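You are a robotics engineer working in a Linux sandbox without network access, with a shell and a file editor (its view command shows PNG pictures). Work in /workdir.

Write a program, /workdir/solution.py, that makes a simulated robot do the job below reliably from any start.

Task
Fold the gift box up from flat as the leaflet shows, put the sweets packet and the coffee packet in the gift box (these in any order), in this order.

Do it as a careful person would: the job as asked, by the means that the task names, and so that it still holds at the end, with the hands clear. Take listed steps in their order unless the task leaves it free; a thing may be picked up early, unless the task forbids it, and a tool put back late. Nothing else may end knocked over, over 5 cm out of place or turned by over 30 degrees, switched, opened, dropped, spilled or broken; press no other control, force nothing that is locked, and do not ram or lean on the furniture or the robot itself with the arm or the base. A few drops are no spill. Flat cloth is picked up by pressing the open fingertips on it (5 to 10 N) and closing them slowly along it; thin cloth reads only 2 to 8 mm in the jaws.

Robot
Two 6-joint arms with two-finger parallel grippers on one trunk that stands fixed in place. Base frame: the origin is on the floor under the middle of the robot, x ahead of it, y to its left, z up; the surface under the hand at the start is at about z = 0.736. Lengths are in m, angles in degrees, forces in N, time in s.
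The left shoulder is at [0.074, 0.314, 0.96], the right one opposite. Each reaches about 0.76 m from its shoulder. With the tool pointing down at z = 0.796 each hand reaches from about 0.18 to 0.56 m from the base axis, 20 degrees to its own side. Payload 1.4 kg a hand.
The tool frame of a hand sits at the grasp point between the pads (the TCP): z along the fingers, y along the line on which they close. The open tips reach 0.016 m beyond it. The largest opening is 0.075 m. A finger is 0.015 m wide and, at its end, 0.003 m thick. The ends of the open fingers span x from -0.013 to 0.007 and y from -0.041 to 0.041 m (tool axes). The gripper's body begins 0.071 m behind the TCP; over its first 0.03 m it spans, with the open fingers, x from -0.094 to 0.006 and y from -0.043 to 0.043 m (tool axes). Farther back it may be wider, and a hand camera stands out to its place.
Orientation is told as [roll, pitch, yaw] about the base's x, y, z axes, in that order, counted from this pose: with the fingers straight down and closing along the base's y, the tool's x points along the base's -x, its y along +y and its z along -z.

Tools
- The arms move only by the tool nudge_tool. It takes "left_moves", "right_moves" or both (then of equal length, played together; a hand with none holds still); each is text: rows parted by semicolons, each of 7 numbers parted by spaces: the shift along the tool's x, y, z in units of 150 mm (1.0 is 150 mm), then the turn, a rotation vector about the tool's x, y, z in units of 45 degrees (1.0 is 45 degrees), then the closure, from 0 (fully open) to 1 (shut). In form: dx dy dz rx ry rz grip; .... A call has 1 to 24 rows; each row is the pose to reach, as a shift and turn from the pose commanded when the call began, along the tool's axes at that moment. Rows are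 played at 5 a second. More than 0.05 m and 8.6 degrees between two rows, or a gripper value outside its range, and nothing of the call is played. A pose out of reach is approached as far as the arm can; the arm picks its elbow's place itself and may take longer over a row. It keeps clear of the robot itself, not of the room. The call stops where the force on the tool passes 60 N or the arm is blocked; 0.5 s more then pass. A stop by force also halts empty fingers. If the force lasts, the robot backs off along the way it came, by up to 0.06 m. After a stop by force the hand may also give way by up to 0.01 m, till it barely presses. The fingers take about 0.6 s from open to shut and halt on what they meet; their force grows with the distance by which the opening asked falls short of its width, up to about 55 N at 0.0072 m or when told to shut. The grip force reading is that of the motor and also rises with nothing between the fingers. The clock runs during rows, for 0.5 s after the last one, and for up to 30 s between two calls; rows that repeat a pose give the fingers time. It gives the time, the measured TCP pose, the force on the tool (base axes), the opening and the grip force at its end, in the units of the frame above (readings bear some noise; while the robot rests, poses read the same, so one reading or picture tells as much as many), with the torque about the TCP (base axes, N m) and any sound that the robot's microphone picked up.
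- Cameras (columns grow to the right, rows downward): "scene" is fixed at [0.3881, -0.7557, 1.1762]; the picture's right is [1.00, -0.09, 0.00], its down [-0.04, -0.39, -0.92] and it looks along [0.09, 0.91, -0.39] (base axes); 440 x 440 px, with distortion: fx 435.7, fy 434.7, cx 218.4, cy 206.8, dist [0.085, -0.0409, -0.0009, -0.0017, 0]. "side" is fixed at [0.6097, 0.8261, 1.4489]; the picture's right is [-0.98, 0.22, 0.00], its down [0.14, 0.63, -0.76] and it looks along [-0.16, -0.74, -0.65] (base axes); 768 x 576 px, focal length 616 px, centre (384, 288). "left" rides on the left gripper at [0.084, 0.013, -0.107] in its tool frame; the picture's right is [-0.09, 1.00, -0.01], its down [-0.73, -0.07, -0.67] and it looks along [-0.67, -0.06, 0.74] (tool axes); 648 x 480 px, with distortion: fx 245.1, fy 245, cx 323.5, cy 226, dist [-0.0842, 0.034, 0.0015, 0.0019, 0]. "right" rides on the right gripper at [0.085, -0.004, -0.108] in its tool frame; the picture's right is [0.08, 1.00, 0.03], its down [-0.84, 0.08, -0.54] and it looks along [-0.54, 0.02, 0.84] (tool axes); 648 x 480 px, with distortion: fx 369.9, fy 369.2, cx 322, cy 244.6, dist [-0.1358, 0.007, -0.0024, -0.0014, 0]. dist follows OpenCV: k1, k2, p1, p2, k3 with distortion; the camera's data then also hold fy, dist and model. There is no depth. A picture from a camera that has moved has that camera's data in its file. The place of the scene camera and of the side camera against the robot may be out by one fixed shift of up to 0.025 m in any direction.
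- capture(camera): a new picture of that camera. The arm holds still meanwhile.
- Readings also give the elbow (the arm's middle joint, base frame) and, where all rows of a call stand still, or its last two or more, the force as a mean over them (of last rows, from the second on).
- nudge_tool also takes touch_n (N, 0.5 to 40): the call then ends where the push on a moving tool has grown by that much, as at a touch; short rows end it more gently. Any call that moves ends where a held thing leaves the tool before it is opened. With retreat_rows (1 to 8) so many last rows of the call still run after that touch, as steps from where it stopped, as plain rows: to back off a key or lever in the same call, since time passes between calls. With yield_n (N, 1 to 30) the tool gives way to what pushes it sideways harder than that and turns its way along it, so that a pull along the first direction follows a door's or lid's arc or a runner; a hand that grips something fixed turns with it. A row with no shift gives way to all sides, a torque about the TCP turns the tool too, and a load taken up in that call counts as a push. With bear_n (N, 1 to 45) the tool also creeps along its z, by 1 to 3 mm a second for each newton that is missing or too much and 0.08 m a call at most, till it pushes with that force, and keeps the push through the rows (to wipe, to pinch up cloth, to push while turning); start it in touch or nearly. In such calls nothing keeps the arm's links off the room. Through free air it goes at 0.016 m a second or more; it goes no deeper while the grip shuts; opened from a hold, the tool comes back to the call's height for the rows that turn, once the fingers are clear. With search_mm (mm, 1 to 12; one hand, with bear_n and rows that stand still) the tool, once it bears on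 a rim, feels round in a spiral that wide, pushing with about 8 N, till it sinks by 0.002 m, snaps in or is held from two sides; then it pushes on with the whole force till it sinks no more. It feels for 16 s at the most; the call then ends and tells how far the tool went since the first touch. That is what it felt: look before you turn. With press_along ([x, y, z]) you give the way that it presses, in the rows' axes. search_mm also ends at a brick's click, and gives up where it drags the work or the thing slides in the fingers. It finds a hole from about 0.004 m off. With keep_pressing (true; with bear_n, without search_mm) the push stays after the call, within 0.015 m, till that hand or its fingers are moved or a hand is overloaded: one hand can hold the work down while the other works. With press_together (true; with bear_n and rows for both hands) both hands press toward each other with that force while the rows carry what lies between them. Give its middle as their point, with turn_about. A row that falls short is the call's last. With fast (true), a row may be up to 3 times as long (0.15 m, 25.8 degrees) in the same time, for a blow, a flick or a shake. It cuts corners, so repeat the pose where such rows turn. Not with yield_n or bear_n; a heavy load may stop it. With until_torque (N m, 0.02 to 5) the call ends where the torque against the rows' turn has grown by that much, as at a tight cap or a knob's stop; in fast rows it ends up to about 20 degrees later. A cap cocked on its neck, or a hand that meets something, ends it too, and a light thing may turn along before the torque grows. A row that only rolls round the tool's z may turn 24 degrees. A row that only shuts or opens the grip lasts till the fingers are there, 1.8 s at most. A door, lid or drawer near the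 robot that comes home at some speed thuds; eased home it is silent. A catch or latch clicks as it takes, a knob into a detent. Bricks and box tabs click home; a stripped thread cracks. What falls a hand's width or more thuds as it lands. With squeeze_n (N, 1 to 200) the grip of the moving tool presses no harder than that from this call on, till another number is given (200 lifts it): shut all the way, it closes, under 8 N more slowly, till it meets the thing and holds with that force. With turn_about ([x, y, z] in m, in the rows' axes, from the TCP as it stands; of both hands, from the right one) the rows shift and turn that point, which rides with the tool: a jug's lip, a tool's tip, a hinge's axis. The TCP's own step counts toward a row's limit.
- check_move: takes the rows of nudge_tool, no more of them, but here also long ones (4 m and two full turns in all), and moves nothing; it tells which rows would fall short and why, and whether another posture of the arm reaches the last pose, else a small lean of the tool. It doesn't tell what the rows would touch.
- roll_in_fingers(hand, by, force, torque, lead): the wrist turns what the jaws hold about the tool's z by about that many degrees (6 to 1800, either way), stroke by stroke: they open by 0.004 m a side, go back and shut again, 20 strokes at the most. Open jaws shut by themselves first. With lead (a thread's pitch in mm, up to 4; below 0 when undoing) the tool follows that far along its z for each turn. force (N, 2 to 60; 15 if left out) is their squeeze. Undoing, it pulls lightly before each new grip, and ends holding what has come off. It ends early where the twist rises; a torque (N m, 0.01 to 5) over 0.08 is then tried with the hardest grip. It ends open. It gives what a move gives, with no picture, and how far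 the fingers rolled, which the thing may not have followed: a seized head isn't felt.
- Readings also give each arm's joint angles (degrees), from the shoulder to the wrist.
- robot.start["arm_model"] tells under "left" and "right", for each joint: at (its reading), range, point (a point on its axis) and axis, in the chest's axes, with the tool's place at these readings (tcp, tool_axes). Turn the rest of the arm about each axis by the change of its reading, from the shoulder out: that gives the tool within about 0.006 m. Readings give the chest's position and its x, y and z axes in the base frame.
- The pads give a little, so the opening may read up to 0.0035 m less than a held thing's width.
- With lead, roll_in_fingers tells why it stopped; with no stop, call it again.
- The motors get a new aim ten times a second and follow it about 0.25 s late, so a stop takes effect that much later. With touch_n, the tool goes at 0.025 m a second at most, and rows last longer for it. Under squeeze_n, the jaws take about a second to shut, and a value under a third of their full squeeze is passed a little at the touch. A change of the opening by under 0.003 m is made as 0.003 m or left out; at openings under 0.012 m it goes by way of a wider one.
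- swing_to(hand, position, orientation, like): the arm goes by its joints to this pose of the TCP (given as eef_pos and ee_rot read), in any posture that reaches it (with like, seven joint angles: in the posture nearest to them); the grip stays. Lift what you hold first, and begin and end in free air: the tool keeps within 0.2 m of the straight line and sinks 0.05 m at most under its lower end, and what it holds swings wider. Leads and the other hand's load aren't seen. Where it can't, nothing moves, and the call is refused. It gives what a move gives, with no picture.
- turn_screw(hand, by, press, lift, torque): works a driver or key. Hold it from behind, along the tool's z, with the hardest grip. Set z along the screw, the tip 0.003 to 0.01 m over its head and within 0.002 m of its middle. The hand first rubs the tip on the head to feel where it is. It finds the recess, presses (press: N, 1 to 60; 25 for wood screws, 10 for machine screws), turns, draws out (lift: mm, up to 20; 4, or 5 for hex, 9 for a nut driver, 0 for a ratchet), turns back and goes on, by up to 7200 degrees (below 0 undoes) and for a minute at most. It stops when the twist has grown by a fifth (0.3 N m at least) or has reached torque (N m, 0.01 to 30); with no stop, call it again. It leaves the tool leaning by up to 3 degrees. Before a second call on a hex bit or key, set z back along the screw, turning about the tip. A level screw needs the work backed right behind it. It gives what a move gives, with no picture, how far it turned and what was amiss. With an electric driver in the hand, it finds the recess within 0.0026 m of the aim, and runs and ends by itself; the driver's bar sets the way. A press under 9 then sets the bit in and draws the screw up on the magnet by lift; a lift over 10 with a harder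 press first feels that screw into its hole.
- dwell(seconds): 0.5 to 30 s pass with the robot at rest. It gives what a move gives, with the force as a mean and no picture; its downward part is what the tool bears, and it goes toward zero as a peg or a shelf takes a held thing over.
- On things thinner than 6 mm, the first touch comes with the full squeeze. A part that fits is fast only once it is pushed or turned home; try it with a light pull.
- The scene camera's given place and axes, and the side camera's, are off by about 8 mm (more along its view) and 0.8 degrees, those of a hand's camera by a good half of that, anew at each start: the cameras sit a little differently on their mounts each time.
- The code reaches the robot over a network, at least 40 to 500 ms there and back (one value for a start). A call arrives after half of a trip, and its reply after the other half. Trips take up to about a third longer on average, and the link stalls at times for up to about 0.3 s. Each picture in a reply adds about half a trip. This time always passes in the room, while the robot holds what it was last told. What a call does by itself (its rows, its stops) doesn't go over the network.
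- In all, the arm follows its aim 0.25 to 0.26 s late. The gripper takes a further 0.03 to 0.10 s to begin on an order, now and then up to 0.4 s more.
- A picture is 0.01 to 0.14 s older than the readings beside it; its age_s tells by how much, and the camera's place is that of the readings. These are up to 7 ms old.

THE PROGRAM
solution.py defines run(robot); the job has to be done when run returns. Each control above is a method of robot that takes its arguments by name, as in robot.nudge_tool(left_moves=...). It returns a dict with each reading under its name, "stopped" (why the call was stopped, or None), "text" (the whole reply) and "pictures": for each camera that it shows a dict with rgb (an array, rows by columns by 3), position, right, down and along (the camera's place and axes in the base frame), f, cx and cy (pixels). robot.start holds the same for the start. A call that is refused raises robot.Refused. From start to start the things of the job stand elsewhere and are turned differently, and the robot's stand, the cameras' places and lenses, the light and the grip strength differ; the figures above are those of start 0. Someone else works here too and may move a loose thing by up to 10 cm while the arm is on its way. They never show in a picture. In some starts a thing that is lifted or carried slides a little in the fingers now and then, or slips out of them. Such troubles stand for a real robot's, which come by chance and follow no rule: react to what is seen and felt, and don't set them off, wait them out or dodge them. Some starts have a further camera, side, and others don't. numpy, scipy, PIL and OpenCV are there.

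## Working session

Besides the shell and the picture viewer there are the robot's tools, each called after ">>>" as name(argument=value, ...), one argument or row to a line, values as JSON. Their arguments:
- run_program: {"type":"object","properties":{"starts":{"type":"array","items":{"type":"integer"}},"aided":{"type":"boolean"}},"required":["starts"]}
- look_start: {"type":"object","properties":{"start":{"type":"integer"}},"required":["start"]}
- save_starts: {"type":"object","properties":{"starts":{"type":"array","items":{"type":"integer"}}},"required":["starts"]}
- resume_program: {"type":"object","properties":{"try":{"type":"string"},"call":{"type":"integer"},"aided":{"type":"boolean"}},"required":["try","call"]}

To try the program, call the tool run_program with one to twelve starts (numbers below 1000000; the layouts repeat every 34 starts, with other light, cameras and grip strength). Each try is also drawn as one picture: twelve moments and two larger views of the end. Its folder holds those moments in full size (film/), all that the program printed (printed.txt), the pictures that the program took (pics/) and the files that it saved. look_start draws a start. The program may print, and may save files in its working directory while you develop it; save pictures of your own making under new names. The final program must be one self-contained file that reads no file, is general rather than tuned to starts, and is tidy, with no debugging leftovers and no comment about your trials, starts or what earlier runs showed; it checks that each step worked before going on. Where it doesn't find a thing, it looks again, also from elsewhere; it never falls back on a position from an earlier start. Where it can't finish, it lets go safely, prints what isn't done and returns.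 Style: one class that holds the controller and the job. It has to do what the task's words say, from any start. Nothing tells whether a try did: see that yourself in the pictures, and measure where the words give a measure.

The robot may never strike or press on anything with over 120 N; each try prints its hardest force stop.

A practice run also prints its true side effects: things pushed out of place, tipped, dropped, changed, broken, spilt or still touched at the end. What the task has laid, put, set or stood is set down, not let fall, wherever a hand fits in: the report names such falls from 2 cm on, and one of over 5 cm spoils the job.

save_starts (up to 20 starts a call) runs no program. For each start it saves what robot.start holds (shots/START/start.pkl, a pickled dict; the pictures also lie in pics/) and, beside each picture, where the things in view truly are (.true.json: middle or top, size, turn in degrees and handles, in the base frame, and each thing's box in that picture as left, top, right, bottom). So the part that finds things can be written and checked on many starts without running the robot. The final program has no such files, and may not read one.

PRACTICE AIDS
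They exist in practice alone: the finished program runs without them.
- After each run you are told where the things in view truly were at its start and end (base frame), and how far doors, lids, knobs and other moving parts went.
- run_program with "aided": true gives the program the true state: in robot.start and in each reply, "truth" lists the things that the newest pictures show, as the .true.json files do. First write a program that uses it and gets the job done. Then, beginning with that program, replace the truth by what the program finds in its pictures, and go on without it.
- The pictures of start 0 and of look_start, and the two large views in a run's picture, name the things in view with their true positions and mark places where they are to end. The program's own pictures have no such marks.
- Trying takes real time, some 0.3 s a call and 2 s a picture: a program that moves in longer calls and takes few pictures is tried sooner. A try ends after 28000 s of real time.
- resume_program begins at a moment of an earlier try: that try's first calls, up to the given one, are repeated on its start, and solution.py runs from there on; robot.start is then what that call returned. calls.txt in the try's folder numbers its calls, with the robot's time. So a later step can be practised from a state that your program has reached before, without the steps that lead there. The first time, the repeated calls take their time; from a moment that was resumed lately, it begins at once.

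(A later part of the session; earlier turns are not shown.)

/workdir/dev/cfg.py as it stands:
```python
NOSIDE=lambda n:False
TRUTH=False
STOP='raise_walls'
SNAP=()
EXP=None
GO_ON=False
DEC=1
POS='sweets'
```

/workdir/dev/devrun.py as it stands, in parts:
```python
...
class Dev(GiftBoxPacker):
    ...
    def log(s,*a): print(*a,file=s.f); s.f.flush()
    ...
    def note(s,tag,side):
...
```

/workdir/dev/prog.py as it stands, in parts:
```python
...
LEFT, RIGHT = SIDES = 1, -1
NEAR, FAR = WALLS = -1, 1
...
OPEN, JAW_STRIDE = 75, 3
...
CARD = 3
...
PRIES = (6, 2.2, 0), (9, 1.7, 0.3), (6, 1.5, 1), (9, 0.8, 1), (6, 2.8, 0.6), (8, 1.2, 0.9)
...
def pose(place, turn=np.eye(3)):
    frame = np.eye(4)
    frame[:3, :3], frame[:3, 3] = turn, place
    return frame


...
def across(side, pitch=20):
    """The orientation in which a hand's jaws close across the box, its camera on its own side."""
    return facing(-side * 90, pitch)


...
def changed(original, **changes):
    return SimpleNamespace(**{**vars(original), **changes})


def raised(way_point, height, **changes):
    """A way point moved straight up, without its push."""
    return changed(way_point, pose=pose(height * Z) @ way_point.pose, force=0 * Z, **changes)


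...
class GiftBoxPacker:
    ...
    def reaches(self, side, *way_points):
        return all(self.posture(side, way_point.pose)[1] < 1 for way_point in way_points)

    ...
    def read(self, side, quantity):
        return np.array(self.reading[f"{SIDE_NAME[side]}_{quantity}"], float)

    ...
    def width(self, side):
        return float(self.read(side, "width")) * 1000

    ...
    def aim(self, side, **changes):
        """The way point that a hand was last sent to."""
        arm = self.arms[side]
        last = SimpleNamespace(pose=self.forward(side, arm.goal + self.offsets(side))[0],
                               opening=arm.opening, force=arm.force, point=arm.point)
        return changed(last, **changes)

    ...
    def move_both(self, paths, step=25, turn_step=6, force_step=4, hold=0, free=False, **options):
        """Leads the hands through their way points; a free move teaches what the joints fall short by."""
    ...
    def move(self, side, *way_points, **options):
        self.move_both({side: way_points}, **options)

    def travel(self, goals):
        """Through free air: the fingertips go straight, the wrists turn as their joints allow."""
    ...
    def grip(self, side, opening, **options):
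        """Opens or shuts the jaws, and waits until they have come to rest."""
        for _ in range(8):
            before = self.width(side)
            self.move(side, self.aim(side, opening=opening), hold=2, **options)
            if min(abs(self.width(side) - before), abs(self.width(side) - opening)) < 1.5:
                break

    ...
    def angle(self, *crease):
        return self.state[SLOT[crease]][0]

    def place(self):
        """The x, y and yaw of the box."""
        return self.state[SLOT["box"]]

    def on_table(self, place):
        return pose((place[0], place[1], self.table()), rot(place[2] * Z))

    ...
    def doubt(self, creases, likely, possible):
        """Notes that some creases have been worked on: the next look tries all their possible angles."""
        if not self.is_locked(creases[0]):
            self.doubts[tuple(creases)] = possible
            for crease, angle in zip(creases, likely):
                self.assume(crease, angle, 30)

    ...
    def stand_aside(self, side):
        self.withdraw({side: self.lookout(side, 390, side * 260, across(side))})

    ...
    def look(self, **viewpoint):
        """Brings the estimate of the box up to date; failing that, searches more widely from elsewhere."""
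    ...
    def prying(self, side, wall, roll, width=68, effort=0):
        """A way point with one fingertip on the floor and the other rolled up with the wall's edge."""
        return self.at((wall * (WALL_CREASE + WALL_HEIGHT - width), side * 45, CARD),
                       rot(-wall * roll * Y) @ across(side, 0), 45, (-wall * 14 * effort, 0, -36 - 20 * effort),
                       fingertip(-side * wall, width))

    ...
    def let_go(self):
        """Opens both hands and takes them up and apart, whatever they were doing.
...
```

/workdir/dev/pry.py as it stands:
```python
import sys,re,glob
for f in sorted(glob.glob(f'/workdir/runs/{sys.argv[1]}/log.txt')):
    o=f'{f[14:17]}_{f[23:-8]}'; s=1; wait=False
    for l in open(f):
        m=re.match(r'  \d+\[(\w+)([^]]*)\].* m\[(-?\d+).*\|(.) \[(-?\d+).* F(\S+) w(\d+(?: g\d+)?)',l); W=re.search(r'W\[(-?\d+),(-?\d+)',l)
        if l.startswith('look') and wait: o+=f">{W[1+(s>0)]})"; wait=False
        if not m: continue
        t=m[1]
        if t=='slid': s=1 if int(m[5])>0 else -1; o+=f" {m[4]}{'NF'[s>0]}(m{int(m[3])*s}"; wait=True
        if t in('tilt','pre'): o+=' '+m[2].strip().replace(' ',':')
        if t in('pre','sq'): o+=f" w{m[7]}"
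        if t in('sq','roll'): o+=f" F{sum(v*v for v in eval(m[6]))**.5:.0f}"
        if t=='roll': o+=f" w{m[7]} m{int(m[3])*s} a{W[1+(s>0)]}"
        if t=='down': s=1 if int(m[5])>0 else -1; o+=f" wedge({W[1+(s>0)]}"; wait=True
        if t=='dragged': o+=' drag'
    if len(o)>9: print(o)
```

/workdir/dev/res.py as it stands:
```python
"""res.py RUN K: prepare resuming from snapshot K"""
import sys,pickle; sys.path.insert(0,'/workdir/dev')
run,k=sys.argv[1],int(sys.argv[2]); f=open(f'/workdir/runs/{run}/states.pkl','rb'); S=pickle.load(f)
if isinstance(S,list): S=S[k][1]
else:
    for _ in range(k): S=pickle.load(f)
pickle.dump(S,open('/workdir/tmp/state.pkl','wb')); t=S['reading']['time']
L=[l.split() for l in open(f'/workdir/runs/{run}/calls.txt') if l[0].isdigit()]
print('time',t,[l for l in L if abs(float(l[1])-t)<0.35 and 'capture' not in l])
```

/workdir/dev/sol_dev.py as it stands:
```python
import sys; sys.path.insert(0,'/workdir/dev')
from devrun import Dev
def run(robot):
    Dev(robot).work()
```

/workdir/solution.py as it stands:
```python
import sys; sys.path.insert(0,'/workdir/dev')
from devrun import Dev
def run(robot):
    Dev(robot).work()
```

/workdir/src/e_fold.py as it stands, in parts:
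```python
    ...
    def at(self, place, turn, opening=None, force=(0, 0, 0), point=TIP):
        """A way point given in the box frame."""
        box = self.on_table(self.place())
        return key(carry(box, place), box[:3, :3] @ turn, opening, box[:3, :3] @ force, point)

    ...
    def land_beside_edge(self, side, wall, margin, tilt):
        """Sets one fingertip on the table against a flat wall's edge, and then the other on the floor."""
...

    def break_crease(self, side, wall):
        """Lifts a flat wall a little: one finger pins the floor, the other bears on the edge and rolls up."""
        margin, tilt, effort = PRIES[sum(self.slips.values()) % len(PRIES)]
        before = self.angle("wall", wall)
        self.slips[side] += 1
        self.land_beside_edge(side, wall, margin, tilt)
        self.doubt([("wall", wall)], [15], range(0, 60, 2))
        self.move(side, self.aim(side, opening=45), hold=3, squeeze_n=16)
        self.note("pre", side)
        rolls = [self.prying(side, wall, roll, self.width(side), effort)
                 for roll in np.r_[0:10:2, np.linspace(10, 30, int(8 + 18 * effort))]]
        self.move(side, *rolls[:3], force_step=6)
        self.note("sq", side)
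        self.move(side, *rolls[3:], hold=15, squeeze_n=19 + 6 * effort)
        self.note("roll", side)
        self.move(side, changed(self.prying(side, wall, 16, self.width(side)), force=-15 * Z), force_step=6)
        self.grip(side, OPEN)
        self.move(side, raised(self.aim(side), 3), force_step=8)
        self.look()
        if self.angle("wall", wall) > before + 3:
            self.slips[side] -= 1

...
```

```bash
cd /workdir && cp tmp/cand_163.py solution.py; python3 dev/pry.py 166_start252 | sed 's/) /)\n/g'; grep -v "ALL\|STRIDES" runs/166_start252/log.txt | sed -n 1,75p | cut -c1-170
```

```text
166_252 drag lF(m0 c-43 c-44 w68 g10 w67 g10 F31 F27 w46 g0 m1 a0>1)
lF(m-1 c-32 c-41 w74 g10 w73 g9 F37 F29 w44 g0 m1 a0>1)
rN(m-5 c-17 c-9 w63 g7 w54 g11 F46 F39 w43 g0 m-68 a0>0)
drag lF(m0 c-47 c-41 w70 g10 w64 g14 F37 F32 w44 g0 m-22 a0>1)
lF(m0 c31 c-34 w69 g10 w68 g12 F36 F26 w45 g0 m0 a0>0)
lF(m0 c-46 c-38 w66 g12 w47 g3 F33 F30 w45 g0 m-13 a0>1)
rN(m-3 c3 c-18 w64 g9 w61 g10 F32 F30 w45 g0 m-4 a0>0)
rN(m-5 c0 c-21 w66 g9 w63 g11 F37 F37 w44 g0 m-6 a0>2)
lF(m0 c-46 c-41 w71 g14 w63 g15 F36 F32 w44 g0 m-17 a0>1)
rN(m-1 c-13 c-38 w74 g10 w68 g12 F49 F39 w45 g0 m-43 a0>1)
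rN(m-5 c11 c-31 w63 g11 w58 g11 F44 F40 w44 g0 m-11 a3>5)
rN(m-4 c5 c-3 w59 g5 w56 g15 F42 F42 w54 g19 m-12 a34>13)
lN(m0 c16 c-25 w71 g9 w70 g12 F41 F36 w53 g20 m1 a48>22)
wedge(24 w24 g7 F3>60)
cams ['scene', 'side']
look1 6s q0.93 [435,50,-16] W[0,0] err[-2,5,0] z-6
look2 10s q0.90 [432,48,-16] W[0,0] err[-5,3,0] z-2
look3 14s q0.91 [431,48,-16] W[0,0] err[-6,3,0] z-2
look4 19s q0.90 [431,48,-16] W[0,0] err[-6,3,0] z-1
look5 22s q0.93 [431,48,-16] W[0,0] err[-6,3,0] z-2
find8 sweets [248,364,36] [0.39, 0.04, 0.14] err[-8,4,-1]
find11 coffee [489,-341,-29] [0.02, 0.65, 0.32] err[-6,2,0]
edge 315 offsets [ 0.  -0.1  0.4  1.   1.   0.1] [ 0.4  0.2  0.3  1.3  0.5 -1.9] [-1,-2,-6] [-4,-1,-3]
== 0 putting the coffee aside
under12 coffee [489,-343,-29] 0.92 err[-6,0,0]
  1[lowered] 39s m[0,0,0] W[0,0] |r [166,-359,21] lag[-4,-1,-2] F[1,1,2] w75 g0.0
  2[gripped] 80s s[256,360,16]t0 c[496,-342,19]t0 |r [166,-360,10] lag[-4,1,-1] F[-1,1,3] w50 g9.7
  3[brought] 82s s[256,360,16]t0 c[443,-365,21]t1 |r [121,-397,14] lag[5,0,5] F[-6,2,0] w50 g9.5
  4[brought] 84s s[256,360,16]t0 c[450,-366,19]t0 |r [128,-396,10] lag[-1,0,-5] F[-1,1,7] w50 g9.5
  5[set down] 84s s[256,360,16]t0 c[450,-366,19]t0 |r [128,-396,10] lag[-1,0,-5] F[-1,1,7] w50 g9.5
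under13 coffee [443,-370,0] 0.88 err[-7,-4,-1]
look14 92s q0.93 [431,48,-16] W[0,0] err[-6,3,0] z-2
== 6 raising the long walls
  7[dragged] 105s m[-39,14,0] W[0,0] |l [-51,1,6] lag[-21,7,-3] F[7,-3,6] w0 g43.9
look15 111s q0.93 [390,62,-16] W[0,0] err[-6,3,0] z-2
== 8 raising the long walls
  9[far 128 False] 111s m[0,0,0] W[0,0] |l [-14,102,-5] lag[3,-1,5] F[-5,-1,-2] w75 g0.0
  10[slid] 122s m[0,0,0] W[0,0] |l [130,40,2] lag[-6,7,-1] F[13,-7,3] w75 g0.4
  11[tilt c-43] 124s m[0,0,0] W[0,0] |l [87,39,-11] lag[2,6,12] F[12,-6,34] w74 g0.2
  12[pre c-44] 125s m[1,0,0] W[0,0] |l [87,39,-5] lag[2,6,6] F[10,-5,28] w68 g10.6
  13[sq] 127s m[1,0,0] W[0,6] |l [54,40,-3] lag[4,5,6] F[6,-5,30] w67 g10.9
  14[roll] 133s m[1,0,0] W[0,0] |l [43,40,-12] lag[13,0,16] F[0,-2,27] w46 g0.1
look16 141s q0.93 [402,60,-17] W[0,1] err[-7,3,0] z-2
== 15 raising the long walls
  16[far 186 False] 141s m[0,0,0] W[0,0] |l [-40,108,2] lag[-3,-2,-2] F[8,-1,2] w75 g0.0
  17[slid] 153s m[-1,0,0] W[0,0] |l [125,40,2] lag[-2,6,-1] F[4,-2,4] w75 g0.2
  18[tilt c-32] 155s m[-1,1,0] W[0,0] |l [82,39,-11] lag[7,4,12] F[1,-1,35] w75 g0.1
  19[pre c-41] 157s m[-1,0,0] W[0,0] |l [84,42,-8] lag[5,2,9] F[7,-6,29] w74 g10.6
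  20[sq] 158s m[-1,0,0] W[0,7] |l [44,39,-9] lag[8,4,13] F[10,-5,35] w73 g9.9
  21[roll] 165s m[1,0,0] W[0,0] |l [33,40,-13] lag[18,-2,18] F[0,0,29] w44 g0.1
look17 174s q0.91 [414,60,-17] W[0,1] err[-6,3,0] z-2
== 22 raising the long walls
  23[near 156 False] 174s m[0,0,0] W[0,0] |r [25,-105,0] lag[-3,-2,0] F[-6,-3,-2] w75 g0.0
  24[slid] 184s m[5,-1,1] W[0,0] |r [-120,-44,3] lag[-2,-1,-3] F[-8,-7,6] w75 g0.1
  25[tilt c-17] 187s m[7,-1,1] W[0,0] |r [-88,-48,-7] lag[1,3,8] F[-3,-2,34] w75 g0.0
  26[pre c-9] 188s m[7,-1,1] W[0,0] |r [-91,-44,-1] lag[3,-2,2] F[-3,-1,26] w63 g7.4
  27[sq] 191s m[30,-10,4] W[0,0] |r [-37,-56,-10] lag[-21,19,16] F[-11,3,45] w54 g11.2
  28[roll] 201s m[68,-32,6] W[0,0] R[0,0|1,0,0] |r [14,-66,-11] lag[-62,45,23] F[-9,0,38] w43 g0.0
look18 210s q0.93 [437,39,-19] W[0,1] err[-7,1,0] z-2
== 29 raising the long walls
  30[dragged] 223s m[-42,22,0] W[0,0] |l [-56,6,6] lag[-23,9,-3] F[7,-3,8] w0 g42.2
look19 229s q0.93 [393,64,-18] W[0,1] err[-7,3,0] z-2
== 31 raising the long walls
  32[far 226 False] 229s m[0,0,0] W[0,0] |l [-16,98,-4] lag[2,-1,4] F[-7,-1,-3] w75 g0.0
  33[slid] 240s m[0,0,0] W[0,0] |l [129,43,2] lag[-5,4,-1] F[11,-5,4] w75 g0.1
  34[tilt c-47] 242s m[0,0,0] W[0,0] |l [86,42,-11] lag[3,3,11] F[13,-7,36] w74 g0.1
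  35[pre c-41] 244s m[-1,0,0] W[0,1] |l [84,42,-9] lag[4,1,10] F[8,-4,31] w70 g10.5
  36[sq] 246s m[-22,5,1] W[0,1] |l [28,40,-8] lag[27,-4,15] F[12,-6,34] w64 g14.0
  37[roll] 256s m[-22,5,1] W[0,0] |l [25,43,-12] lag[28,-8,18] F[0,-1,32] w44 g0.1
look20 265s q0.92 [386,66,-20] W[0,1] err[-6,3,0] z-2
== 38 raising the long walls
  39[far 268 False] 265s m[0,0,0] W[0,0] |l [-37,103,-4] lag[3,-1,4] F[6,-1,0] w75 g0.0
  40[slid] 277s m[0,0,0] W[0,0] |l [128,41,2] lag[-4,6,-1] F[12,-5,4] w75 g0.1
  41[tilt c31] 279s m[0,0,0] W[0,0] |l [86,42,-11] lag[2,2,13] F[2,-4,35] w74 g0.0
  42[pre c-34] 280s m[2,0,0] W[0,0] |l [88,40,-5] lag[1,5,7] F[9,-6,29] w69 g10.5
  43[sq] 282s m[0,1,0] W[0,6] |l [48,40,-8] lag[9,2,13] F[10,-5,34] w68 g12.4
  44[roll] 290s m[0,1,0] W[0,0] |l [45,40,-10] lag[11,1,14] F[2,-1,26] w45 g0.0
look21 299s q0.91 [387,67,-21] W[0,0] err[-7,3,0] z-2
== 45 raising the long walls
  46[far 315 False] 299s m[0,0,0] W[0,0] |l [-39,104,-1] lag[-2,-1,0] F[6,-1,1] w75 g0.1
  47[slid] 311s m[0,0,0] W[0,0] |l [132,40,2] lag[-8,9,-1] F[12,-7,4] w75 g0.7
  48[tilt c-46] 313s m[0,0,0] W[0,0] |l [90,38,-10] lag[0,7,11] F[10,-7,34] w74 g0.0
  49[pre c-38] 314s m[-1,0,0] W[0,0] |l [86,42,-7] lag[2,3,7] F[6,-4,27] w66 g12.2
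  50[sq] 317s m[-13,4,0] W[0,0] |l [34,38,-8] lag[26,-3,14] F[8,-5,32] w47 g3.4
  51[roll] 326s m[-13,4,0] W[0,0] |l [32,41,-11] lag[25,-6,16] F[-1,-1,30] w45 g0.1
look22 335s q0.91 [385,70,-21] W[0,1] err[-7,3,0] z-2
== 52 raising the long walls
  53[near 335 False] 335s m[0,0,0] W[0,0] |r [44,-104,-1] lag[-1,-1,1] F[-6,-3,-3] w75 g0.1
  54[slid] 346s m[3,-1,0] W[0,0] |r [-122,-44,3] lag[0,-2,-3] F[-6,-8,7] w75 g0.1
```

```bash
cd /workdir && python3 dev/pry.py '090_*' | sed 's/) /)\n   /g' | cut -c1-140
```

```text
090_13 lN(m-1 c-10 c-26 w74 g14 w74 g12 F31 F31 w69 g15 m0 a41>19)
   wedge(17 w31 g17 F6>60)
   lF(m0 c-40 c-8 w67 g15 w67 g14 F31 F33 w64 g16 m1 a38>15)
   wedge(17 w29 g20 F7>60)
090_14 drag lF(m0 c-40 c-44 w70 g15 w70 g14 F32 F27 w54 g16 m0 a35>12)
   wedge(14 w23 g27 F6>63)
   lN(m0 c-43 c-38 w68 g13 w67 g12 F32 F30 w54 g15 m0 a34>15)
   wedge(14 w22 g18 F3>58)
090_20 rN(m0 c-38 c-43 w71 g16 w71 g15 F32 F29 w46 g0 m3 a14>12)
   wedge(14 w22 g20 F5>60)
   rF(m0 c-33 c-29 w64 g16 w64 g15 F32 F32 w54 g15 m0 a31>6)
   rF(m0 c-27 c-27 w64 g17 w64 g15 F33 F34 w54 g16 m0 a42>14)
   wedge(18 w27 g15 F6>61)
090_22 rF(m0 c9 c-38 w68 g14 w68 g12 F31 F32 w44 g0 m0 a0>1)
   rF(m0 c-42 c-41 w68 g11 w67 g15 F37 F34 w45 g0 m0 a0>1)
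   rF(m0 c-39 c-41 w70 g11 w70 g16 F43 F26 w43 g0 m-2 a0>0)
   rF(m0 c-43 c-37 w67 g12 w67 g11 F41 F29 w45 g0 m0 a0>1)
   rF(m0 c27 c-21 w65 g12 w64 g16 F44 F29 w46 g0 m0 a1>3)
   rF(m0 c-44 c-39 w67 g12 w67 g12 F41 F29 w54 g21 m0 a35>10)
   rF(m0 c-44 c-37 w67 g12 w67 g10 F42 F29 w52 g22 m-1 a47>25)
   wedge(24 w31 g6 F4>63)
   lN(m-3 c11 c-34 w58 g10 w55 g11 F48 F43 w43 g0 m-4 a0>0)
   lN(m0 c15 c-9 w61 g6 w56 g14 F33 F32 w44 g0 m-1 a0>0)
   rN(m0 c-10 c-37 w72 g12 w71 g10 F37 F32 w44 g0 m0 a0>0)
   rN(m0 c1 c-29 w68 g10 w67 g15 F47 F40 w54 g24 m-4 a33>10)
   rN(m0 c-5 c-28 w73 g10 w72 g13 F48 F40 w52 g24 m0 a48>18)
   wedge(22 w26 g6 F5>61)
090_41 drag lN(m-6 c-7 c-18 w74 g12 w74 g11 F32 F29 w46 g0 m-6 a0>0)
   rN(m0 c-14 c-49 w71 g16 w70 g14 F39 F32 w44 g0 m2 a10>7)
   rN(m-4 c21 c-36 w64 g12 w64 g10 F36 F33 w53 g18 m-7 a43>17)
   wedge(20 w30 g10 F6>59)
   lF(m0 c-48 c-9 w71 g10 w70 g16 F37 F25 w44 g0 m0 a9>8)
   lF(m0 c-50 c-17 w73 g10 w73 g15 F36 F27 w53 g17 m-1 a44>18)
   wedge(21 w26 g19 F9>60)
```

```bash
cd /workdir && cp -r src tmp/src_163 && python3 - <<'E'
p='src/e_fold.py'; s=open(p).read()
s=s.replace('''    def break_crease(self, side, wall):
''','''    def pin_blank(self, side):
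        """Presses the blank's end onto the table, if that end lies well toward this hand's side."""
        spot = self.at((0, side * 200, CARD), across(side), 0)
        if abs(self.place()[2]) < 45 and side * spot.pose[1, 3] > 30 and self.reaches(side, spot, raised(spot, 70)):
            self.travel({side: raised(spot, 70)})
            self.move(side, raised(spot, 10), step=10, free=True)
            self.move(side, changed(spot, force=-3 * Z), step=4, hold=1)
            self.move(side, changed(spot, force=-36 * Z))
            self.note("pinned", side)

    def break_crease(self, side, wall):
''')
s=s.replace('''        self.slips[side] += 1
        self.land_beside_edge(side, wall, margin, tilt)
''','''        self.slips[side] += 1
        if sum(self.slips.values()) > len(PRIES):
            self.pin_blank(-side)
        self.land_beside_edge(side, wall, margin, tilt)
''')
s=s.replace('''        self.move(side, raised(self.aim(side), 3), force_step=8)
        self.look()
        if self.angle("wall", wall) > before + 3:''','''        self.move_both({hand: [raised(self.aim(hand), 3)] for hand in SIDES}, force_step=8)
        self.look()
        if self.angle("wall", wall) > before + 3:''')
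open(p,'w').write(s)
E
diff -r src tmp/src_163 | head -40
cat >> dev/exp.py <<'E'

def pin1(s):
    for side,wall,pr in ((LEFT,FAR,(6,1.5,1)),(LEFT,FAR,(9,0.8,1)),(LEFT,NEAR,(6,1.5,1)),(RIGHT,NEAR,(8,1.2,0.9))):
        s.slips={LEFT:6,RIGHT:0}; prog.PRIES=(pr,)*6
        s.stand_aside(-side)
        try: s.break_crease(side,wall)
        except RuntimeError as e: s.log('ERR',e); s.let_go(); s.look()
E
head -5 dev/exp.py; sed -i "s/^EXP=.*/EXP='pin1'/" dev/cfg.py; dev/build.sh && cp dev/sol_dev.py solution.py; python3 dev/res.py 166_start252 8; sed -n 83,92p runs/166_start252/calls.txt
```

```text
diff -r src/e_fold.py tmp/src_163/e_fold.py
30,39d29
<     def pin_blank(self, side):
<         """Presses the blank's end onto the table, if that end lies well toward this hand's side."""
<         spot = self.at((0, side * 200, CARD), across(side), 0)
<         if abs(self.place()[2]) < 45 and side * spot.pose[1, 3] > 30 and self.reaches(side, spot, raised(spot, 70)):
<             self.travel({side: raised(spot, 70)})
<             self.move(side, raised(spot, 10), step=10, free=True)
<             self.move(side, changed(spot, force=-3 * Z), step=4, hold=1)
<             self.move(side, changed(spot, force=-36 * Z))
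<             self.note("pinned", side)
< 
45,46d34
<         if sum(self.slips.values()) > len(PRIES):
<             self.pin_blank(-side)
59c47
<         self.move_both({hand: [raised(self.aim(hand), 3)] for hand in SIDES}, force_step=8)
---
>         self.move(side, raised(self.aim(side), 3), force_step=8)
from prog import *
import cfg
def pry(s,side,wall,S=13,F=13,F0=0,top=29,tilt=2,p2=43,y=45,tag='',S2=None,dr=2,stop=14,p1=32,Fp=0,gap=0,dF=0,hold=3):
    A=lambda:s.true_angles()['wall',wall]
    M=lambda:f"m{(s.true_place()+s.err-s.place())[0]:.0f}"
time 110.6 [['83', '110.6', 's', 'nudge_tool']]
83 110.6 s nudge_tool
84 110.8 s capture
85 111.0 s capture
86 111.2 s capture
87 111.4 s capture
88 114.7 s nudge_tool
89 117.6 s nudge_tool
90 119.4 s nudge_tool
91 121.5 s nudge_tool
92 123.5 s nudge_tool
```

>>> resume_program(
  try="166_start252",
  call=87,
  aided=true,
)

```text
start 252: the program ran to its end; ended at 112 s after 0 calls; force stops 0; side effects: none; picture: runs/167_start252/film.png
truly, at the start (base frame, m): gift box middle [0.437, 0.045, 0.75], turned -106.0 degrees; sweets packet middle [0.256, 0.36, 0.763], turned -143.0 degrees; gift box inside top [0.441, 0.044, 0.752], turned -106.0 degrees; coffee packet middle [0.495, -0.343, 0.766], turned -29.0 degrees; gift box left front ear middle [0.383, 0.201, 0.75], turned to 0.0 degrees (shut 90.0, open 0.0); gift box front wall middle [0.345, 0.071, 0.75], turned to 0.0 degrees (shut 90.0, open 0.0); gift box left outer wall middle [0.474, 0.178, 0.75], turned to 0.0 degrees (shut 90.0, open 0.0); gift box left wall top middle [0.483, 0.209, 0.75], turned to 0.0 degrees (shut 90.0, open 0.0); gift box left inner wall middle [0.492, 0.24, 0.75], turned to 0.0 degrees (shut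 90.0, open 0.0); gift box left back ear middle [0.564, 0.15, 0.75], turned to 0.0 degrees (shut 90.0, open 0.0); gift box right front ear middle [0.31, -0.059, 0.75], turned to 0.0 degrees (shut 90.0, open 0.0); gift box back wall middle [0.529, 0.02, 0.75], turned to 0.0 degrees (shut 90.0, open 0.0); gift box right outer wall middle [0.4, -0.087, 0.75], turned to 0.0 degrees (shut 90.0, open 0.0); gift box right inner wall middle [0.383, -0.149, 0.75], turned to 0.0 degrees (shut 90.0, open 0.0); gift box right wall top middle [0.391, -0.118, 0.75], turned to 0.0 degrees (shut 90.0, open 0.0); gift box right back ear middle [0.492, -0.11, 0.75], turned to 0.0 degrees (shut 90.0, open 0.0)
truly, at the end (base frame, m): gift box middle [0.396, 0.059, 0.75], turned -106.0 degrees; sweets packet middle [0.256, 0.36, 0.763], turned -143.0 degrees; gift box inside top [0.4, 0.058, 0.752], turned -106.0 degrees; coffee packet middle [0.45, -0.366, 0.766], turned 1.0 degrees; gift box left inner wall middle [0.452, 0.253, 0.75], turned to -0.0 degrees (shut 90.0, open 0.0); gift box left wall top middle [0.443, 0.223, 0.75], turned to -0.0 degrees (shut 90.0, open 0.0); gift box left outer wall middle [0.434, 0.191, 0.75], turned to 0.0 degrees (shut 90.0, open 0.0); gift box right back ear middle [0.45, -0.096, 0.75], turned to 0.0 degrees (shut 90.0, open 0.0); gift box left front ear middle [0.343, 0.215, 0.75], turned to 0.0 degrees (shut 90.0, open 0.0); gift box right inner wall middle [0.341, -0.135, 0.75], turned to 0.0 degrees (shut 90.0, open 0.0); gift box right wall top middle [0.35, -0.104, 0.75], turned to 0.0 degrees (shut 90.0, open 0.0); gift box right outer wall middle [0.359, -0.073, 0.75], turned to 0.0 degrees (shut 90.0, open 0.0); gift box left back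 ear middle [0.524, 0.163, 0.75], turned to 0.0 degrees (shut 90.0, open 0.0); gift box right front ear middle [0.269, -0.044, 0.75], turned to 0.0 degrees (shut 90.0, open 0.0); gift box front wall middle [0.304, 0.086, 0.75], turned to 0.0 degrees (shut 90.0, open 0.0); gift box back wall middle [0.488, 0.033, 0.75], turned to 0.0 degrees (shut 90.0, open 0.0)
truly, parts that move: gift box left front ear turns from 90 (shut) to 0 (open) degrees: 0 at the start, 0 to 0 on the way, 0 at the end; gift box front wall turns from 90 (shut) to 0 (open) degrees: 0 at the start, 0 to 0 on the way, 0 at the end; gift box left outer wall turns from 90 (shut) to 0 (open) degrees: 0 at the start, 0 to 0 on the way, 0 at the end; gift box left wall top turns from 90 (shut) to 0 (open) degrees: 0 at the start, 0 to 0 on the way, -0 at the end; gift box left inner wall turns from 90 (shut) to 0 (open) degrees: 0 at the start, 0 to 0 on the way, -0 at the end; gift box left back ear turns from 90 (shut) to 0 (open) degrees: 0 at the start, 0 to 0 on the way, 0 at the end; gift box right front ear turns from 90 (shut) to 0 (open) degrees: 0 at the start, 0 to 0 on the way, 0 at the end; gift box back wall turns from 90 (shut) to 0 (open) degrees: 0 at the start, 0 to 0 on the way, 0 at the end
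```

```bash
cd /workdir && cat runs/167_start252/log.txt | cut -c1-200
```

```text
resumed 110.6 111.4
cams ['scene', 'side']
Traceback (most recent call last):
  File "/workdir/dev/devrun.py", line 101, in work
    import exp; getattr(exp,cfg.EXP)(s)
                ~~~~~~~~~~~~~~~~~~~~^^^
  File "/workdir/dev/exp.py", line 230, in pin1
    s.slips={LEFT:6,RIGHT:0}; prog.PRIES=(pr,)*6
                              ^^^^
NameError: name 'prog' is not defined

time 111 real 0 cpu 0
```

```bash
cd /workdir && sed -i '2s/.*/import cfg, prog/' dev/exp.py && head -3 dev/exp.py | cut -c1-60
```

```text
from prog import *
import cfg, prog
def pry(s,side,wall,S=13,F=13,F0=0,top=29,tilt=2,p2=43,y=45,
```

>>> resume_program(
  try="166_start252",
  call=87,
  aided=true,
)

```text
start 252: the program ran to its end; ended at 297 s after 92 calls; force stops 0; side effects: none; picture: runs/168_start252/film.png
truly, at the start (base frame, m): gift box middle [0.437, 0.045, 0.75], turned -106.0 degrees; sweets packet middle [0.256, 0.36, 0.763], turned -143.0 degrees; gift box inside top [0.441, 0.044, 0.752], turned -106.0 degrees; coffee packet middle [0.495, -0.343, 0.766], turned -29.0 degrees; gift box left front ear middle [0.383, 0.201, 0.75], turned to 0.0 degrees (shut 90.0, open 0.0); gift box front wall middle [0.345, 0.071, 0.75], turned to 0.0 degrees (shut 90.0, open 0.0); gift box left outer wall middle [0.474, 0.178, 0.75], turned to 0.0 degrees (shut 90.0, open 0.0); gift box left wall top middle [0.483, 0.209, 0.75], turned to 0.0 degrees (shut 90.0, open 0.0); gift box left inner wall middle [0.492, 0.24, 0.75], turned to 0.0 degrees (shut 90.0, open 0.0); gift box left back ear middle [0.564, 0.15, 0.75], turned to 0.0 degrees (shut 90.0, open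 0.0); gift box right front ear middle [0.31, -0.059, 0.75], turned to 0.0 degrees (shut 90.0, open 0.0); gift box back wall middle [0.529, 0.02, 0.75], turned to 0.0 degrees (shut 90.0, open 0.0); gift box right outer wall middle [0.4, -0.087, 0.75], turned to 0.0 degrees (shut 90.0, open 0.0); gift box right inner wall middle [0.383, -0.149, 0.75], turned to 0.0 degrees (shut 90.0, open 0.0); gift box right wall top middle [0.391, -0.118, 0.75], turned to 0.0 degrees (shut 90.0, open 0.0); gift box right back ear middle [0.492, -0.11, 0.75], turned to 0.0 degrees (shut 90.0, open 0.0)
truly, at the end (base frame, m): gift box middle [0.41, 0.058, 0.75], turned -106.0 degrees; sweets packet middle [0.256, 0.36, 0.763], turned -143.0 degrees; gift box inside top [0.414, 0.057, 0.752], turned -106.0 degrees; coffee packet middle [0.45, -0.366, 0.766], turned 1.0 degrees; gift box right inner wall middle [0.356, -0.136, 0.75], turned to 0.1 degrees (shut 90.0, open 0.0); gift box right wall top middle [0.365, -0.105, 0.75], turned to -0.2 degrees (shut 90.0, open 0.0); gift box left front ear middle [0.356, 0.213, 0.753], turned to 0.0 degrees (shut 90.0, open 0.0); gift box left inner wall middle [0.464, 0.253, 0.75], turned to 0.2 degrees (shut 90.0, open 0.0); gift box left wall top middle [0.456, 0.222, 0.75], turned to -0.2 degrees (shut 90.0, open 0.0); gift box right outer wall middle [0.373, -0.074, 0.75], turned to 0.0 degrees (shut 90.0, open 0.0); gift box right back ear middle [0.465, -0.097, 0.75], turned to 0.0 degrees (shut 90.0, open 0.0); gift box left outer wall middle [0.447, 0.191, 0.75], turned to 0.0 degrees (shut 90.0, open 0.0); gift box right front ear middle [0.283, -0.046, 0.753], turned to -0.0 degrees (shut 90.0, open 0.0); gift box left back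 ear middle [0.537, 0.163, 0.75], turned to 0.1 degrees (shut 90.0, open 0.0); gift box front wall middle [0.318, 0.084, 0.753], turned to 5.5 degrees (shut 90.0, open 0.0); gift box back wall middle [0.502, 0.033, 0.75], turned to 0.0 degrees (shut 90.0, open 0.0)
truly, parts that move: gift box left front ear turns from 90 (shut) to 0 (open) degrees: 0 at the start, 0 to 0 on the way, 0 at the end; gift box front wall turns from 90 (shut) to 0 (open) degrees: 0 at the start, 0 to 12.6 on the way, 5.5 at the end; gift box left outer wall turns from 90 (shut) to 0 (open) degrees: 0 at the start, 0 to 0 on the way, 0 at the end; gift box left wall top turns from 90 (shut) to 0 (open) degrees: 0 at the start, -0.2 to 0 on the way, -0.2 at the end; gift box left inner wall turns from 90 (shut) to 0 (open) degrees: 0 at the start, 0 to 0.3 on the way, 0.2 at the end; gift box left back ear turns from 90 (shut) to 0 (open) degrees: 0 at the start, 0 to 0.1 on the way, 0.1 at the end; gift box right front ear turns from 90 (shut) to 0 (open) degrees: 0 at the start, 0 to 0 on the way, -0 at the end; gift box back wall turns from 90 (shut) to 0 (open) degrees: 0 at the start, 0 to 6.3 on the way, 0 at the end
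```

```bash
cd /workdir && cat runs/168_start252/log.txt | cut -c1-170
```

```text
resumed 110.6 111.4
cams ['scene', 'side']
  0[pinned] 123s m[0,0,0] W[0,0] |r [-7,-207,-3] lag[9,5,6] F[1,1,36] w0 g38.9
  1[slid] 130s m[0,0,0] W[0,0] |l [129,40,2] lag[-6,7,-1] F[12,-6,3] w75 g0.5
  2[tilt c-44] 132s m[0,0,0] W[0,0] |l [87,39,-10] lag[2,5,11] F[11,-7,35] w74 g0.1
  3[pre c-38] 134s m[0,0,0] W[0,0] |l [85,40,-6] lag[3,4,7] F[7,-3,28] w69 g12.8
  4[sq] 136s m[0,0,0] W[0,6] |l [47,40,-8] lag[10,2,12] F[13,-5,33] w68 g11.0
  5[roll] 146s m[0,0,0] W[0,0] |l [43,39,-10] lag[13,1,14] F[3,-1,26] w44 g0.0
look16 157s q0.92 [393,62,-16] W[0,0] err[-6,2,0] z-2
  6[pinned] 170s m[0,0,0] W[0,0] |r [-8,-208,-3] lag[10,6,6] F[0,2,35] w0 g43.7
  7[slid] 178s m[0,0,0] W[0,0] |l [130,40,2] lag[-6,7,0] F[12,-7,5] w75 g0.5
  8[tilt c-46] 180s m[0,0,0] W[0,0] |l [87,39,-11] lag[2,6,11] F[10,-6,35] w74 g0.0
  9[pre c-38] 181s m[0,0,0] W[0,0] |l [85,40,-9] lag[4,4,10] F[6,-2,30] w68 g12.7
  10[sq] 184s m[0,0,0] W[0,0] |l [37,40,-9] lag[20,-1,14] F[6,-2,33] w44 g0.1
  11[roll] 194s m[0,0,0] W[0,0] |l [36,41,-12] lag[20,-3,17] F[1,-2,29] w44 g0.1
look17 206s q0.92 [397,62,-17] W[0,0] err[-6,2,0] z-2
  12[pinned] 219s m[0,0,0] W[0,0] |r [-8,-208,-3] lag[10,5,6] F[0,0,37] w0 g39.4
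  13[slid] 225s m[0,0,0] W[0,0] |l [-127,47,1] lag[5,-3,-1] F[-8,3,6] w75 g0.6
  14[tilt c-42] 227s m[0,0,0] W[0,0] |l [-98,46,-5] lag[9,-4,6] F[-6,0,35] w75 g0.1
  15[pre c-43] 229s m[0,0,0] W[1,0] |l [-92,45,-1] lag[4,-2,2] F[-7,1,26] w70 g11.4
  16[sq] 231s m[0,0,0] W[8,0] |l [-58,47,-6] lag[2,-2,8] F[-12,0,44] w70 g16.6
  17[roll] 241s m[0,0,0] W[3,0] |l [-58,50,-12] lag[-1,-8,14] F[-7,0,37] w43 g0.1
look18 251s q0.92 [398,62,-17] W[4,0] err[-7,2,0] z-2
  18[pinned] 262s m[0,0,0] W[5,0] |l [-9,202,-5] lag[8,-4,8] F[2,-1,36] w0 g40.4
  19[slid] 269s m[0,0,0] W[5,0] |r [-125,-44,3] lag[2,-2,-3] F[-8,-6,6] w75 g0.2
  20[tilt c-15] 271s m[0,0,0] W[5,0] |r [-94,-48,-7] lag[7,1,8] F[-3,0,34] w75 g0.2
  21[pre c-43] 273s m[0,0,0] W[5,0] |r [-92,-44,0] lag[4,-2,1] F[-6,-1,27] w74 g11.6
  22[sq] 275s m[0,0,0] W[13,0] |r [-54,-51,-9] lag[4,4,12] F[-14,3,46] w73 g16.4
  23[roll] 285s m[5,-2,1] W[4,0] |r [-49,-60,-16] lag[2,15,19] F[-10,5,37] w43 g0.0
look19 296s q0.92 [403,61,-15] W[5,0] err[-7,3,0] z-2
```

```bash
cd /workdir && cat >> dev/exp.py <<'E'

def ppry(s,side,wall,F,P,S1,S2,margin=6,tilt=2.0,counter=8):
    s.log(f'>>> {side} {wall} F{F} P{P} S{S1},{S2}')
    s.stand_aside(-side); s.pin_blank(-side)
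    s.land_beside_edge(side,wall,margin,tilt)
    s.doubt([("wall", wall)], [15], range(0, 60, 2))
    s.move(side, s.aim(side, opening=45), hold=3, squeeze_n=S1); s.note('pre',side)
    R=s.on_table(s.place())[:3,:3]; w=s.width(side)
    K=lambda r:changed(s.prying(side,wall,r,w),force=R@(-wall*F*np.interp(r,(14,30),(1,0.6)),0,-P))
    s.move_both({side:[K(0)],-side:[s.aim(-side,force=R@(wall*counter,0,-36))]},force_step=6); s.note('r0',side)
    s.move(side,K(2),K(4)); s.note('r4',side)
    s.move(side,K(6),K(8),K(10),squeeze_n=S2); s.note('r10',side)
    if s.width(side)>48:
        s.move(side,*map(K,np.arange(11,17,0.8))); s.note('r16',side)
    if s.width(side)>48:
        s.move(side,*map(K,np.arange(17,30,0.8)),hold=15); s.note('r30',side)
    s.move_both({side:[changed(s.prying(side, wall, 16, s.width(side)), force=-15 * Z)],-side:[s.aim(-side,force=-20*Z)]}, force_step=6)
    s.grip(side, OPEN)
    s.move_both({hand: [raised(s.aim(hand), 3)] for hand in SIDES}, force_step=8)
    s.look()
def pin2(s):
    for a in ((LEFT,FAR,24,40,16,22),(LEFT,NEAR,24,44,16,22),(LEFT,FAR,32,40,16,24),(RIGHT,NEAR,24,44,16,22)):
        if s.angle('wall',a[1])>14: continue
        try: ppry(s,*a)
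        except RuntimeError as e: s.log('ERR',e); s.let_go(); s.look()
E
sed -i "s/^EXP=.*/EXP='pin2'/" dev/cfg.py
```

```text
(no output)
```

>>> resume_program(
  try="166_start252",
  call=87,
  aided=true,
)

```text
start 252: the program ran to its end; ended at 265 s after 92 calls; force stops 0; side effects: none; picture: runs/169_start252/film.png
truly, at the start (base frame, m): gift box middle [0.437, 0.045, 0.75], turned -106.0 degrees; sweets packet middle [0.256, 0.36, 0.763], turned -143.0 degrees; gift box inside top [0.441, 0.044, 0.752], turned -106.0 degrees; coffee packet middle [0.495, -0.343, 0.766], turned -29.0 degrees; gift box left front ear middle [0.383, 0.201, 0.75], turned to 0.0 degrees (shut 90.0, open 0.0); gift box front wall middle [0.345, 0.071, 0.75], turned to 0.0 degrees (shut 90.0, open 0.0); gift box left outer wall middle [0.474, 0.178, 0.75], turned to 0.0 degrees (shut 90.0, open 0.0); gift box left wall top middle [0.483, 0.209, 0.75], turned to 0.0 degrees (shut 90.0, open 0.0); gift box left inner wall middle [0.492, 0.24, 0.75], turned to 0.0 degrees (shut 90.0, open 0.0); gift box left back ear middle [0.564, 0.15, 0.75], turned to 0.0 degrees (shut 90.0, open 0.0); gift box right front ear middle [0.31, -0.059, 0.75], turned to 0.0 degrees (shut 90.0, open 0.0); gift box back wall middle [0.529, 0.02, 0.75], turned to 0.0 degrees (shut 90.0, open 0.0); gift box right outer wall middle [0.4, -0.087, 0.75], turned to 0.0 degrees (shut 90.0, open 0.0); gift box right inner wall middle [0.383, -0.149, 0.75], turned to 0.0 degrees (shut 90.0, open 0.0); gift box right wall top middle [0.391, -0.118, 0.75], turned to 0.0 degrees (shut 90.0, open 0.0); gift box right back ear middle [0.492, -0.11, 0.75], turned to 0.0 degrees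 (shut 90.0, open 0.0)
truly, at the end (base frame, m): gift box middle [0.449, 0.055, 0.75], turned -93.0 degrees; sweets packet middle [0.256, 0.36, 0.763], turned -143.0 degrees; gift box inside top [0.453, 0.054, 0.752], turned -93.0 degrees; coffee packet middle [0.45, -0.366, 0.766], turned 1.0 degrees; gift box right inner wall middle [0.439, -0.147, 0.75], turned to 0.1 degrees (shut 90.0, open 0.0); gift box right wall top middle [0.441, -0.115, 0.75], turned to -0.1 degrees (shut 90.0, open 0.0); gift box left inner wall middle [0.458, 0.256, 0.75], turned to 0.1 degrees (shut 90.0, open 0.0); gift box left wall top middle [0.457, 0.224, 0.75], turned to -0.1 degrees (shut 90.0, open 0.0); gift box right outer wall middle [0.442, -0.083, 0.75], turned to 0.0 degrees (shut 90.0, open 0.0); gift box left front ear middle [0.361, 0.194, 0.75], turned to 0.1 degrees (shut 90.0, open 0.0); gift box left outer wall middle [0.455, 0.192, 0.75], turned to 0.0 degrees (shut 90.0, open 0.0); gift box right front ear middle [0.348, -0.075, 0.75], turned to 0.1 degrees (shut 90.0, open 0.0); gift box right back ear middle [0.536, -0.084, 0.75], turned to 0.1 degrees (shut 90.0, open 0.0); gift box left back ear middle [0.549, 0.185, 0.751], turned to 0.4 degrees (shut 90.0, open 0.0); gift box front wall middle [0.353, 0.059, 0.75], turned to -0.0 degrees (shut 90.0, open 0.0); gift box back wall middle [0.544, 0.05, 0.75], turned to 0.0 degrees (shut 90.0, open 0.0)
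truly, parts that move: gift box left front ear turns from 90 (shut) to 0 (open) degrees: 0 at the start, 0 to 0.1 on the way, 0.1 at the end; gift box front wall turns from 90 (shut) to 0 (open) degrees: 0 at the start, 0 to 0.3 on the way, -0 at the end; gift box left outer wall turns from 90 (shut) to 0 (open) degrees: 0 at the start, 0 to 0.1 on the way, 0 at the end; gift box left wall top turns from 90 (shut) to 0 (open) degrees: 0 at the start, -0.2 to 0 on the way, -0.1 at the end; gift box left inner wall turns from 90 (shut) to 0 (open) degrees: 0 at the start, 0 to 0.3 on the way, 0.1 at the end; gift box left back ear turns from 90 (shut) to 0 (open) degrees: 0 at the start, 0 to 0.5 on the way, 0.4 at the end; gift box right front ear turns from 90 (shut) to 0 (open) degrees: 0 at the start, 0 to 0.2 on the way, 0.1 at the end; gift box back wall turns from 90 (shut) to 0 (open) degrees: 0 at the start, -0.1 to 0.3 on the way, 0 at the end
```

```bash
cd /workdir && cat runs/169_start252/log.txt | grep -v "pinned\|slid" | cut -c1-170
```

```text
resumed 110.6 111.4
cams ['scene', 'side']
>>> 1 1 F24 P40 S16,22
  2[tilt c-36] 133s m[0,0,0] W[0,0] |l [85,41,-11] lag[4,3,12] F[10,-6,34] w74 g0.0
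  3[pre c-41] 134s m[0,0,0] W[0,0] |l [85,41,-5] lag[3,3,6] F[10,-5,28] w71 g10.0
  4[r0] 137s m[-20,1,7] W[0,0] |l [27,40,-4] lag[27,-5,10] F[11,-4,25] w57 g7.8
  5[r4] 138s m[-35,-1,12] W[0,0] |l [15,41,-3] lag[38,-10,11] F[13,-6,28] w48 g15.5
  6[r10] 139s m[-42,-2,14] W[0,0] |l [5,42,-3] lag[47,-12,12] F[10,-4,28] w45 g0.0
look16 150s q0.94 [367,65,-8] W[0,0] err[-7,2,0] z-2
>>> 1 -1 F24 P44 S16,22
  9[tilt c13] 172s m[0,0,0] W[0,0] |l [-94,48,-4] lag[6,-4,5] F[1,0,33] w74 g0.1
  10[pre c-32] 174s m[0,0,0] W[0,0] |l [-92,45,0] lag[5,0,1] F[-3,1,23] w69 g9.3
  11[r0] 176s m[19,-3,-5] W[0,0] |l [-35,50,2] lag[-22,-4,2] F[-14,3,31] w59 g9.1
  12[r4] 177s m[35,-8,-10] W[0,0] |l [-20,50,2] lag[-37,-2,4] F[-12,4,22] w52 g8.7
  13[r10] 178s m[51,-14,-15] W[0,0] |l [-1,49,2] lag[-55,1,7] F[-12,4,23] w45 g0.0
look17 188s q0.92 [413,56,-20] W[2,0] err[-7,3,0] z-2
>>> 1 1 F32 P40 S16,24
  16[tilt c30] 210s m[0,0,0] W[0,0] |l [73,40,-8] lag[15,0,9] F[5,-4,38] w74 g0.2
  17[pre c19] 212s m[0,0,0] W[0,0] |l [84,42,-9] lag[4,2,10] F[3,-4,29] w51 g0.1
  18[r0] 214s m[-1,0,0] W[0,0] |l [60,37,-2] lag[16,2,7] F[-1,2,23] w45 g2.7
  19[r4] 215s m[-8,1,3] W[0,0] |l [48,39,-3] lag[26,-5,9] F[11,-5,25] w44 g0.2
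  20[r10] 216s m[-21,2,8] W[0,0] |l [24,41,-3] lag[48,-14,10] F[9,-6,27] w44 g0.1
look18 227s q0.93 [401,60,-15] W[1,0] err[-7,3,0] z-2
>>> -1 -1 F24 P44 S16,22
  23[tilt c-14] 248s m[0,0,0] W[0,0] |r [-95,-48,-7] lag[8,2,9] F[-4,-3,35] w75 g0.1
  24[pre c-33] 249s m[0,0,0] W[0,0] |r [-92,-45,0] lag[5,-1,2] F[-6,0,28] w74 g11.8
  25[r0] 251s m[27,-4,8] W[0,0] |r [-23,-56,-6] lag[-24,20,11] F[-14,2,34] w64 g8.7
  26[r4] 252s m[43,-4,12] W[0,0] |r [-10,-58,-6] lag[-36,25,13] F[-13,4,34] w55 g6.5
  27[r10] 254s m[66,-3,19] W[0,0] |r [14,-61,-6] lag[-58,35,17] F[-12,5,31] w46 g3.6
look19 264s q0.94 [442,57,-3] W[1,0] err[-7,2,0] z-2
```

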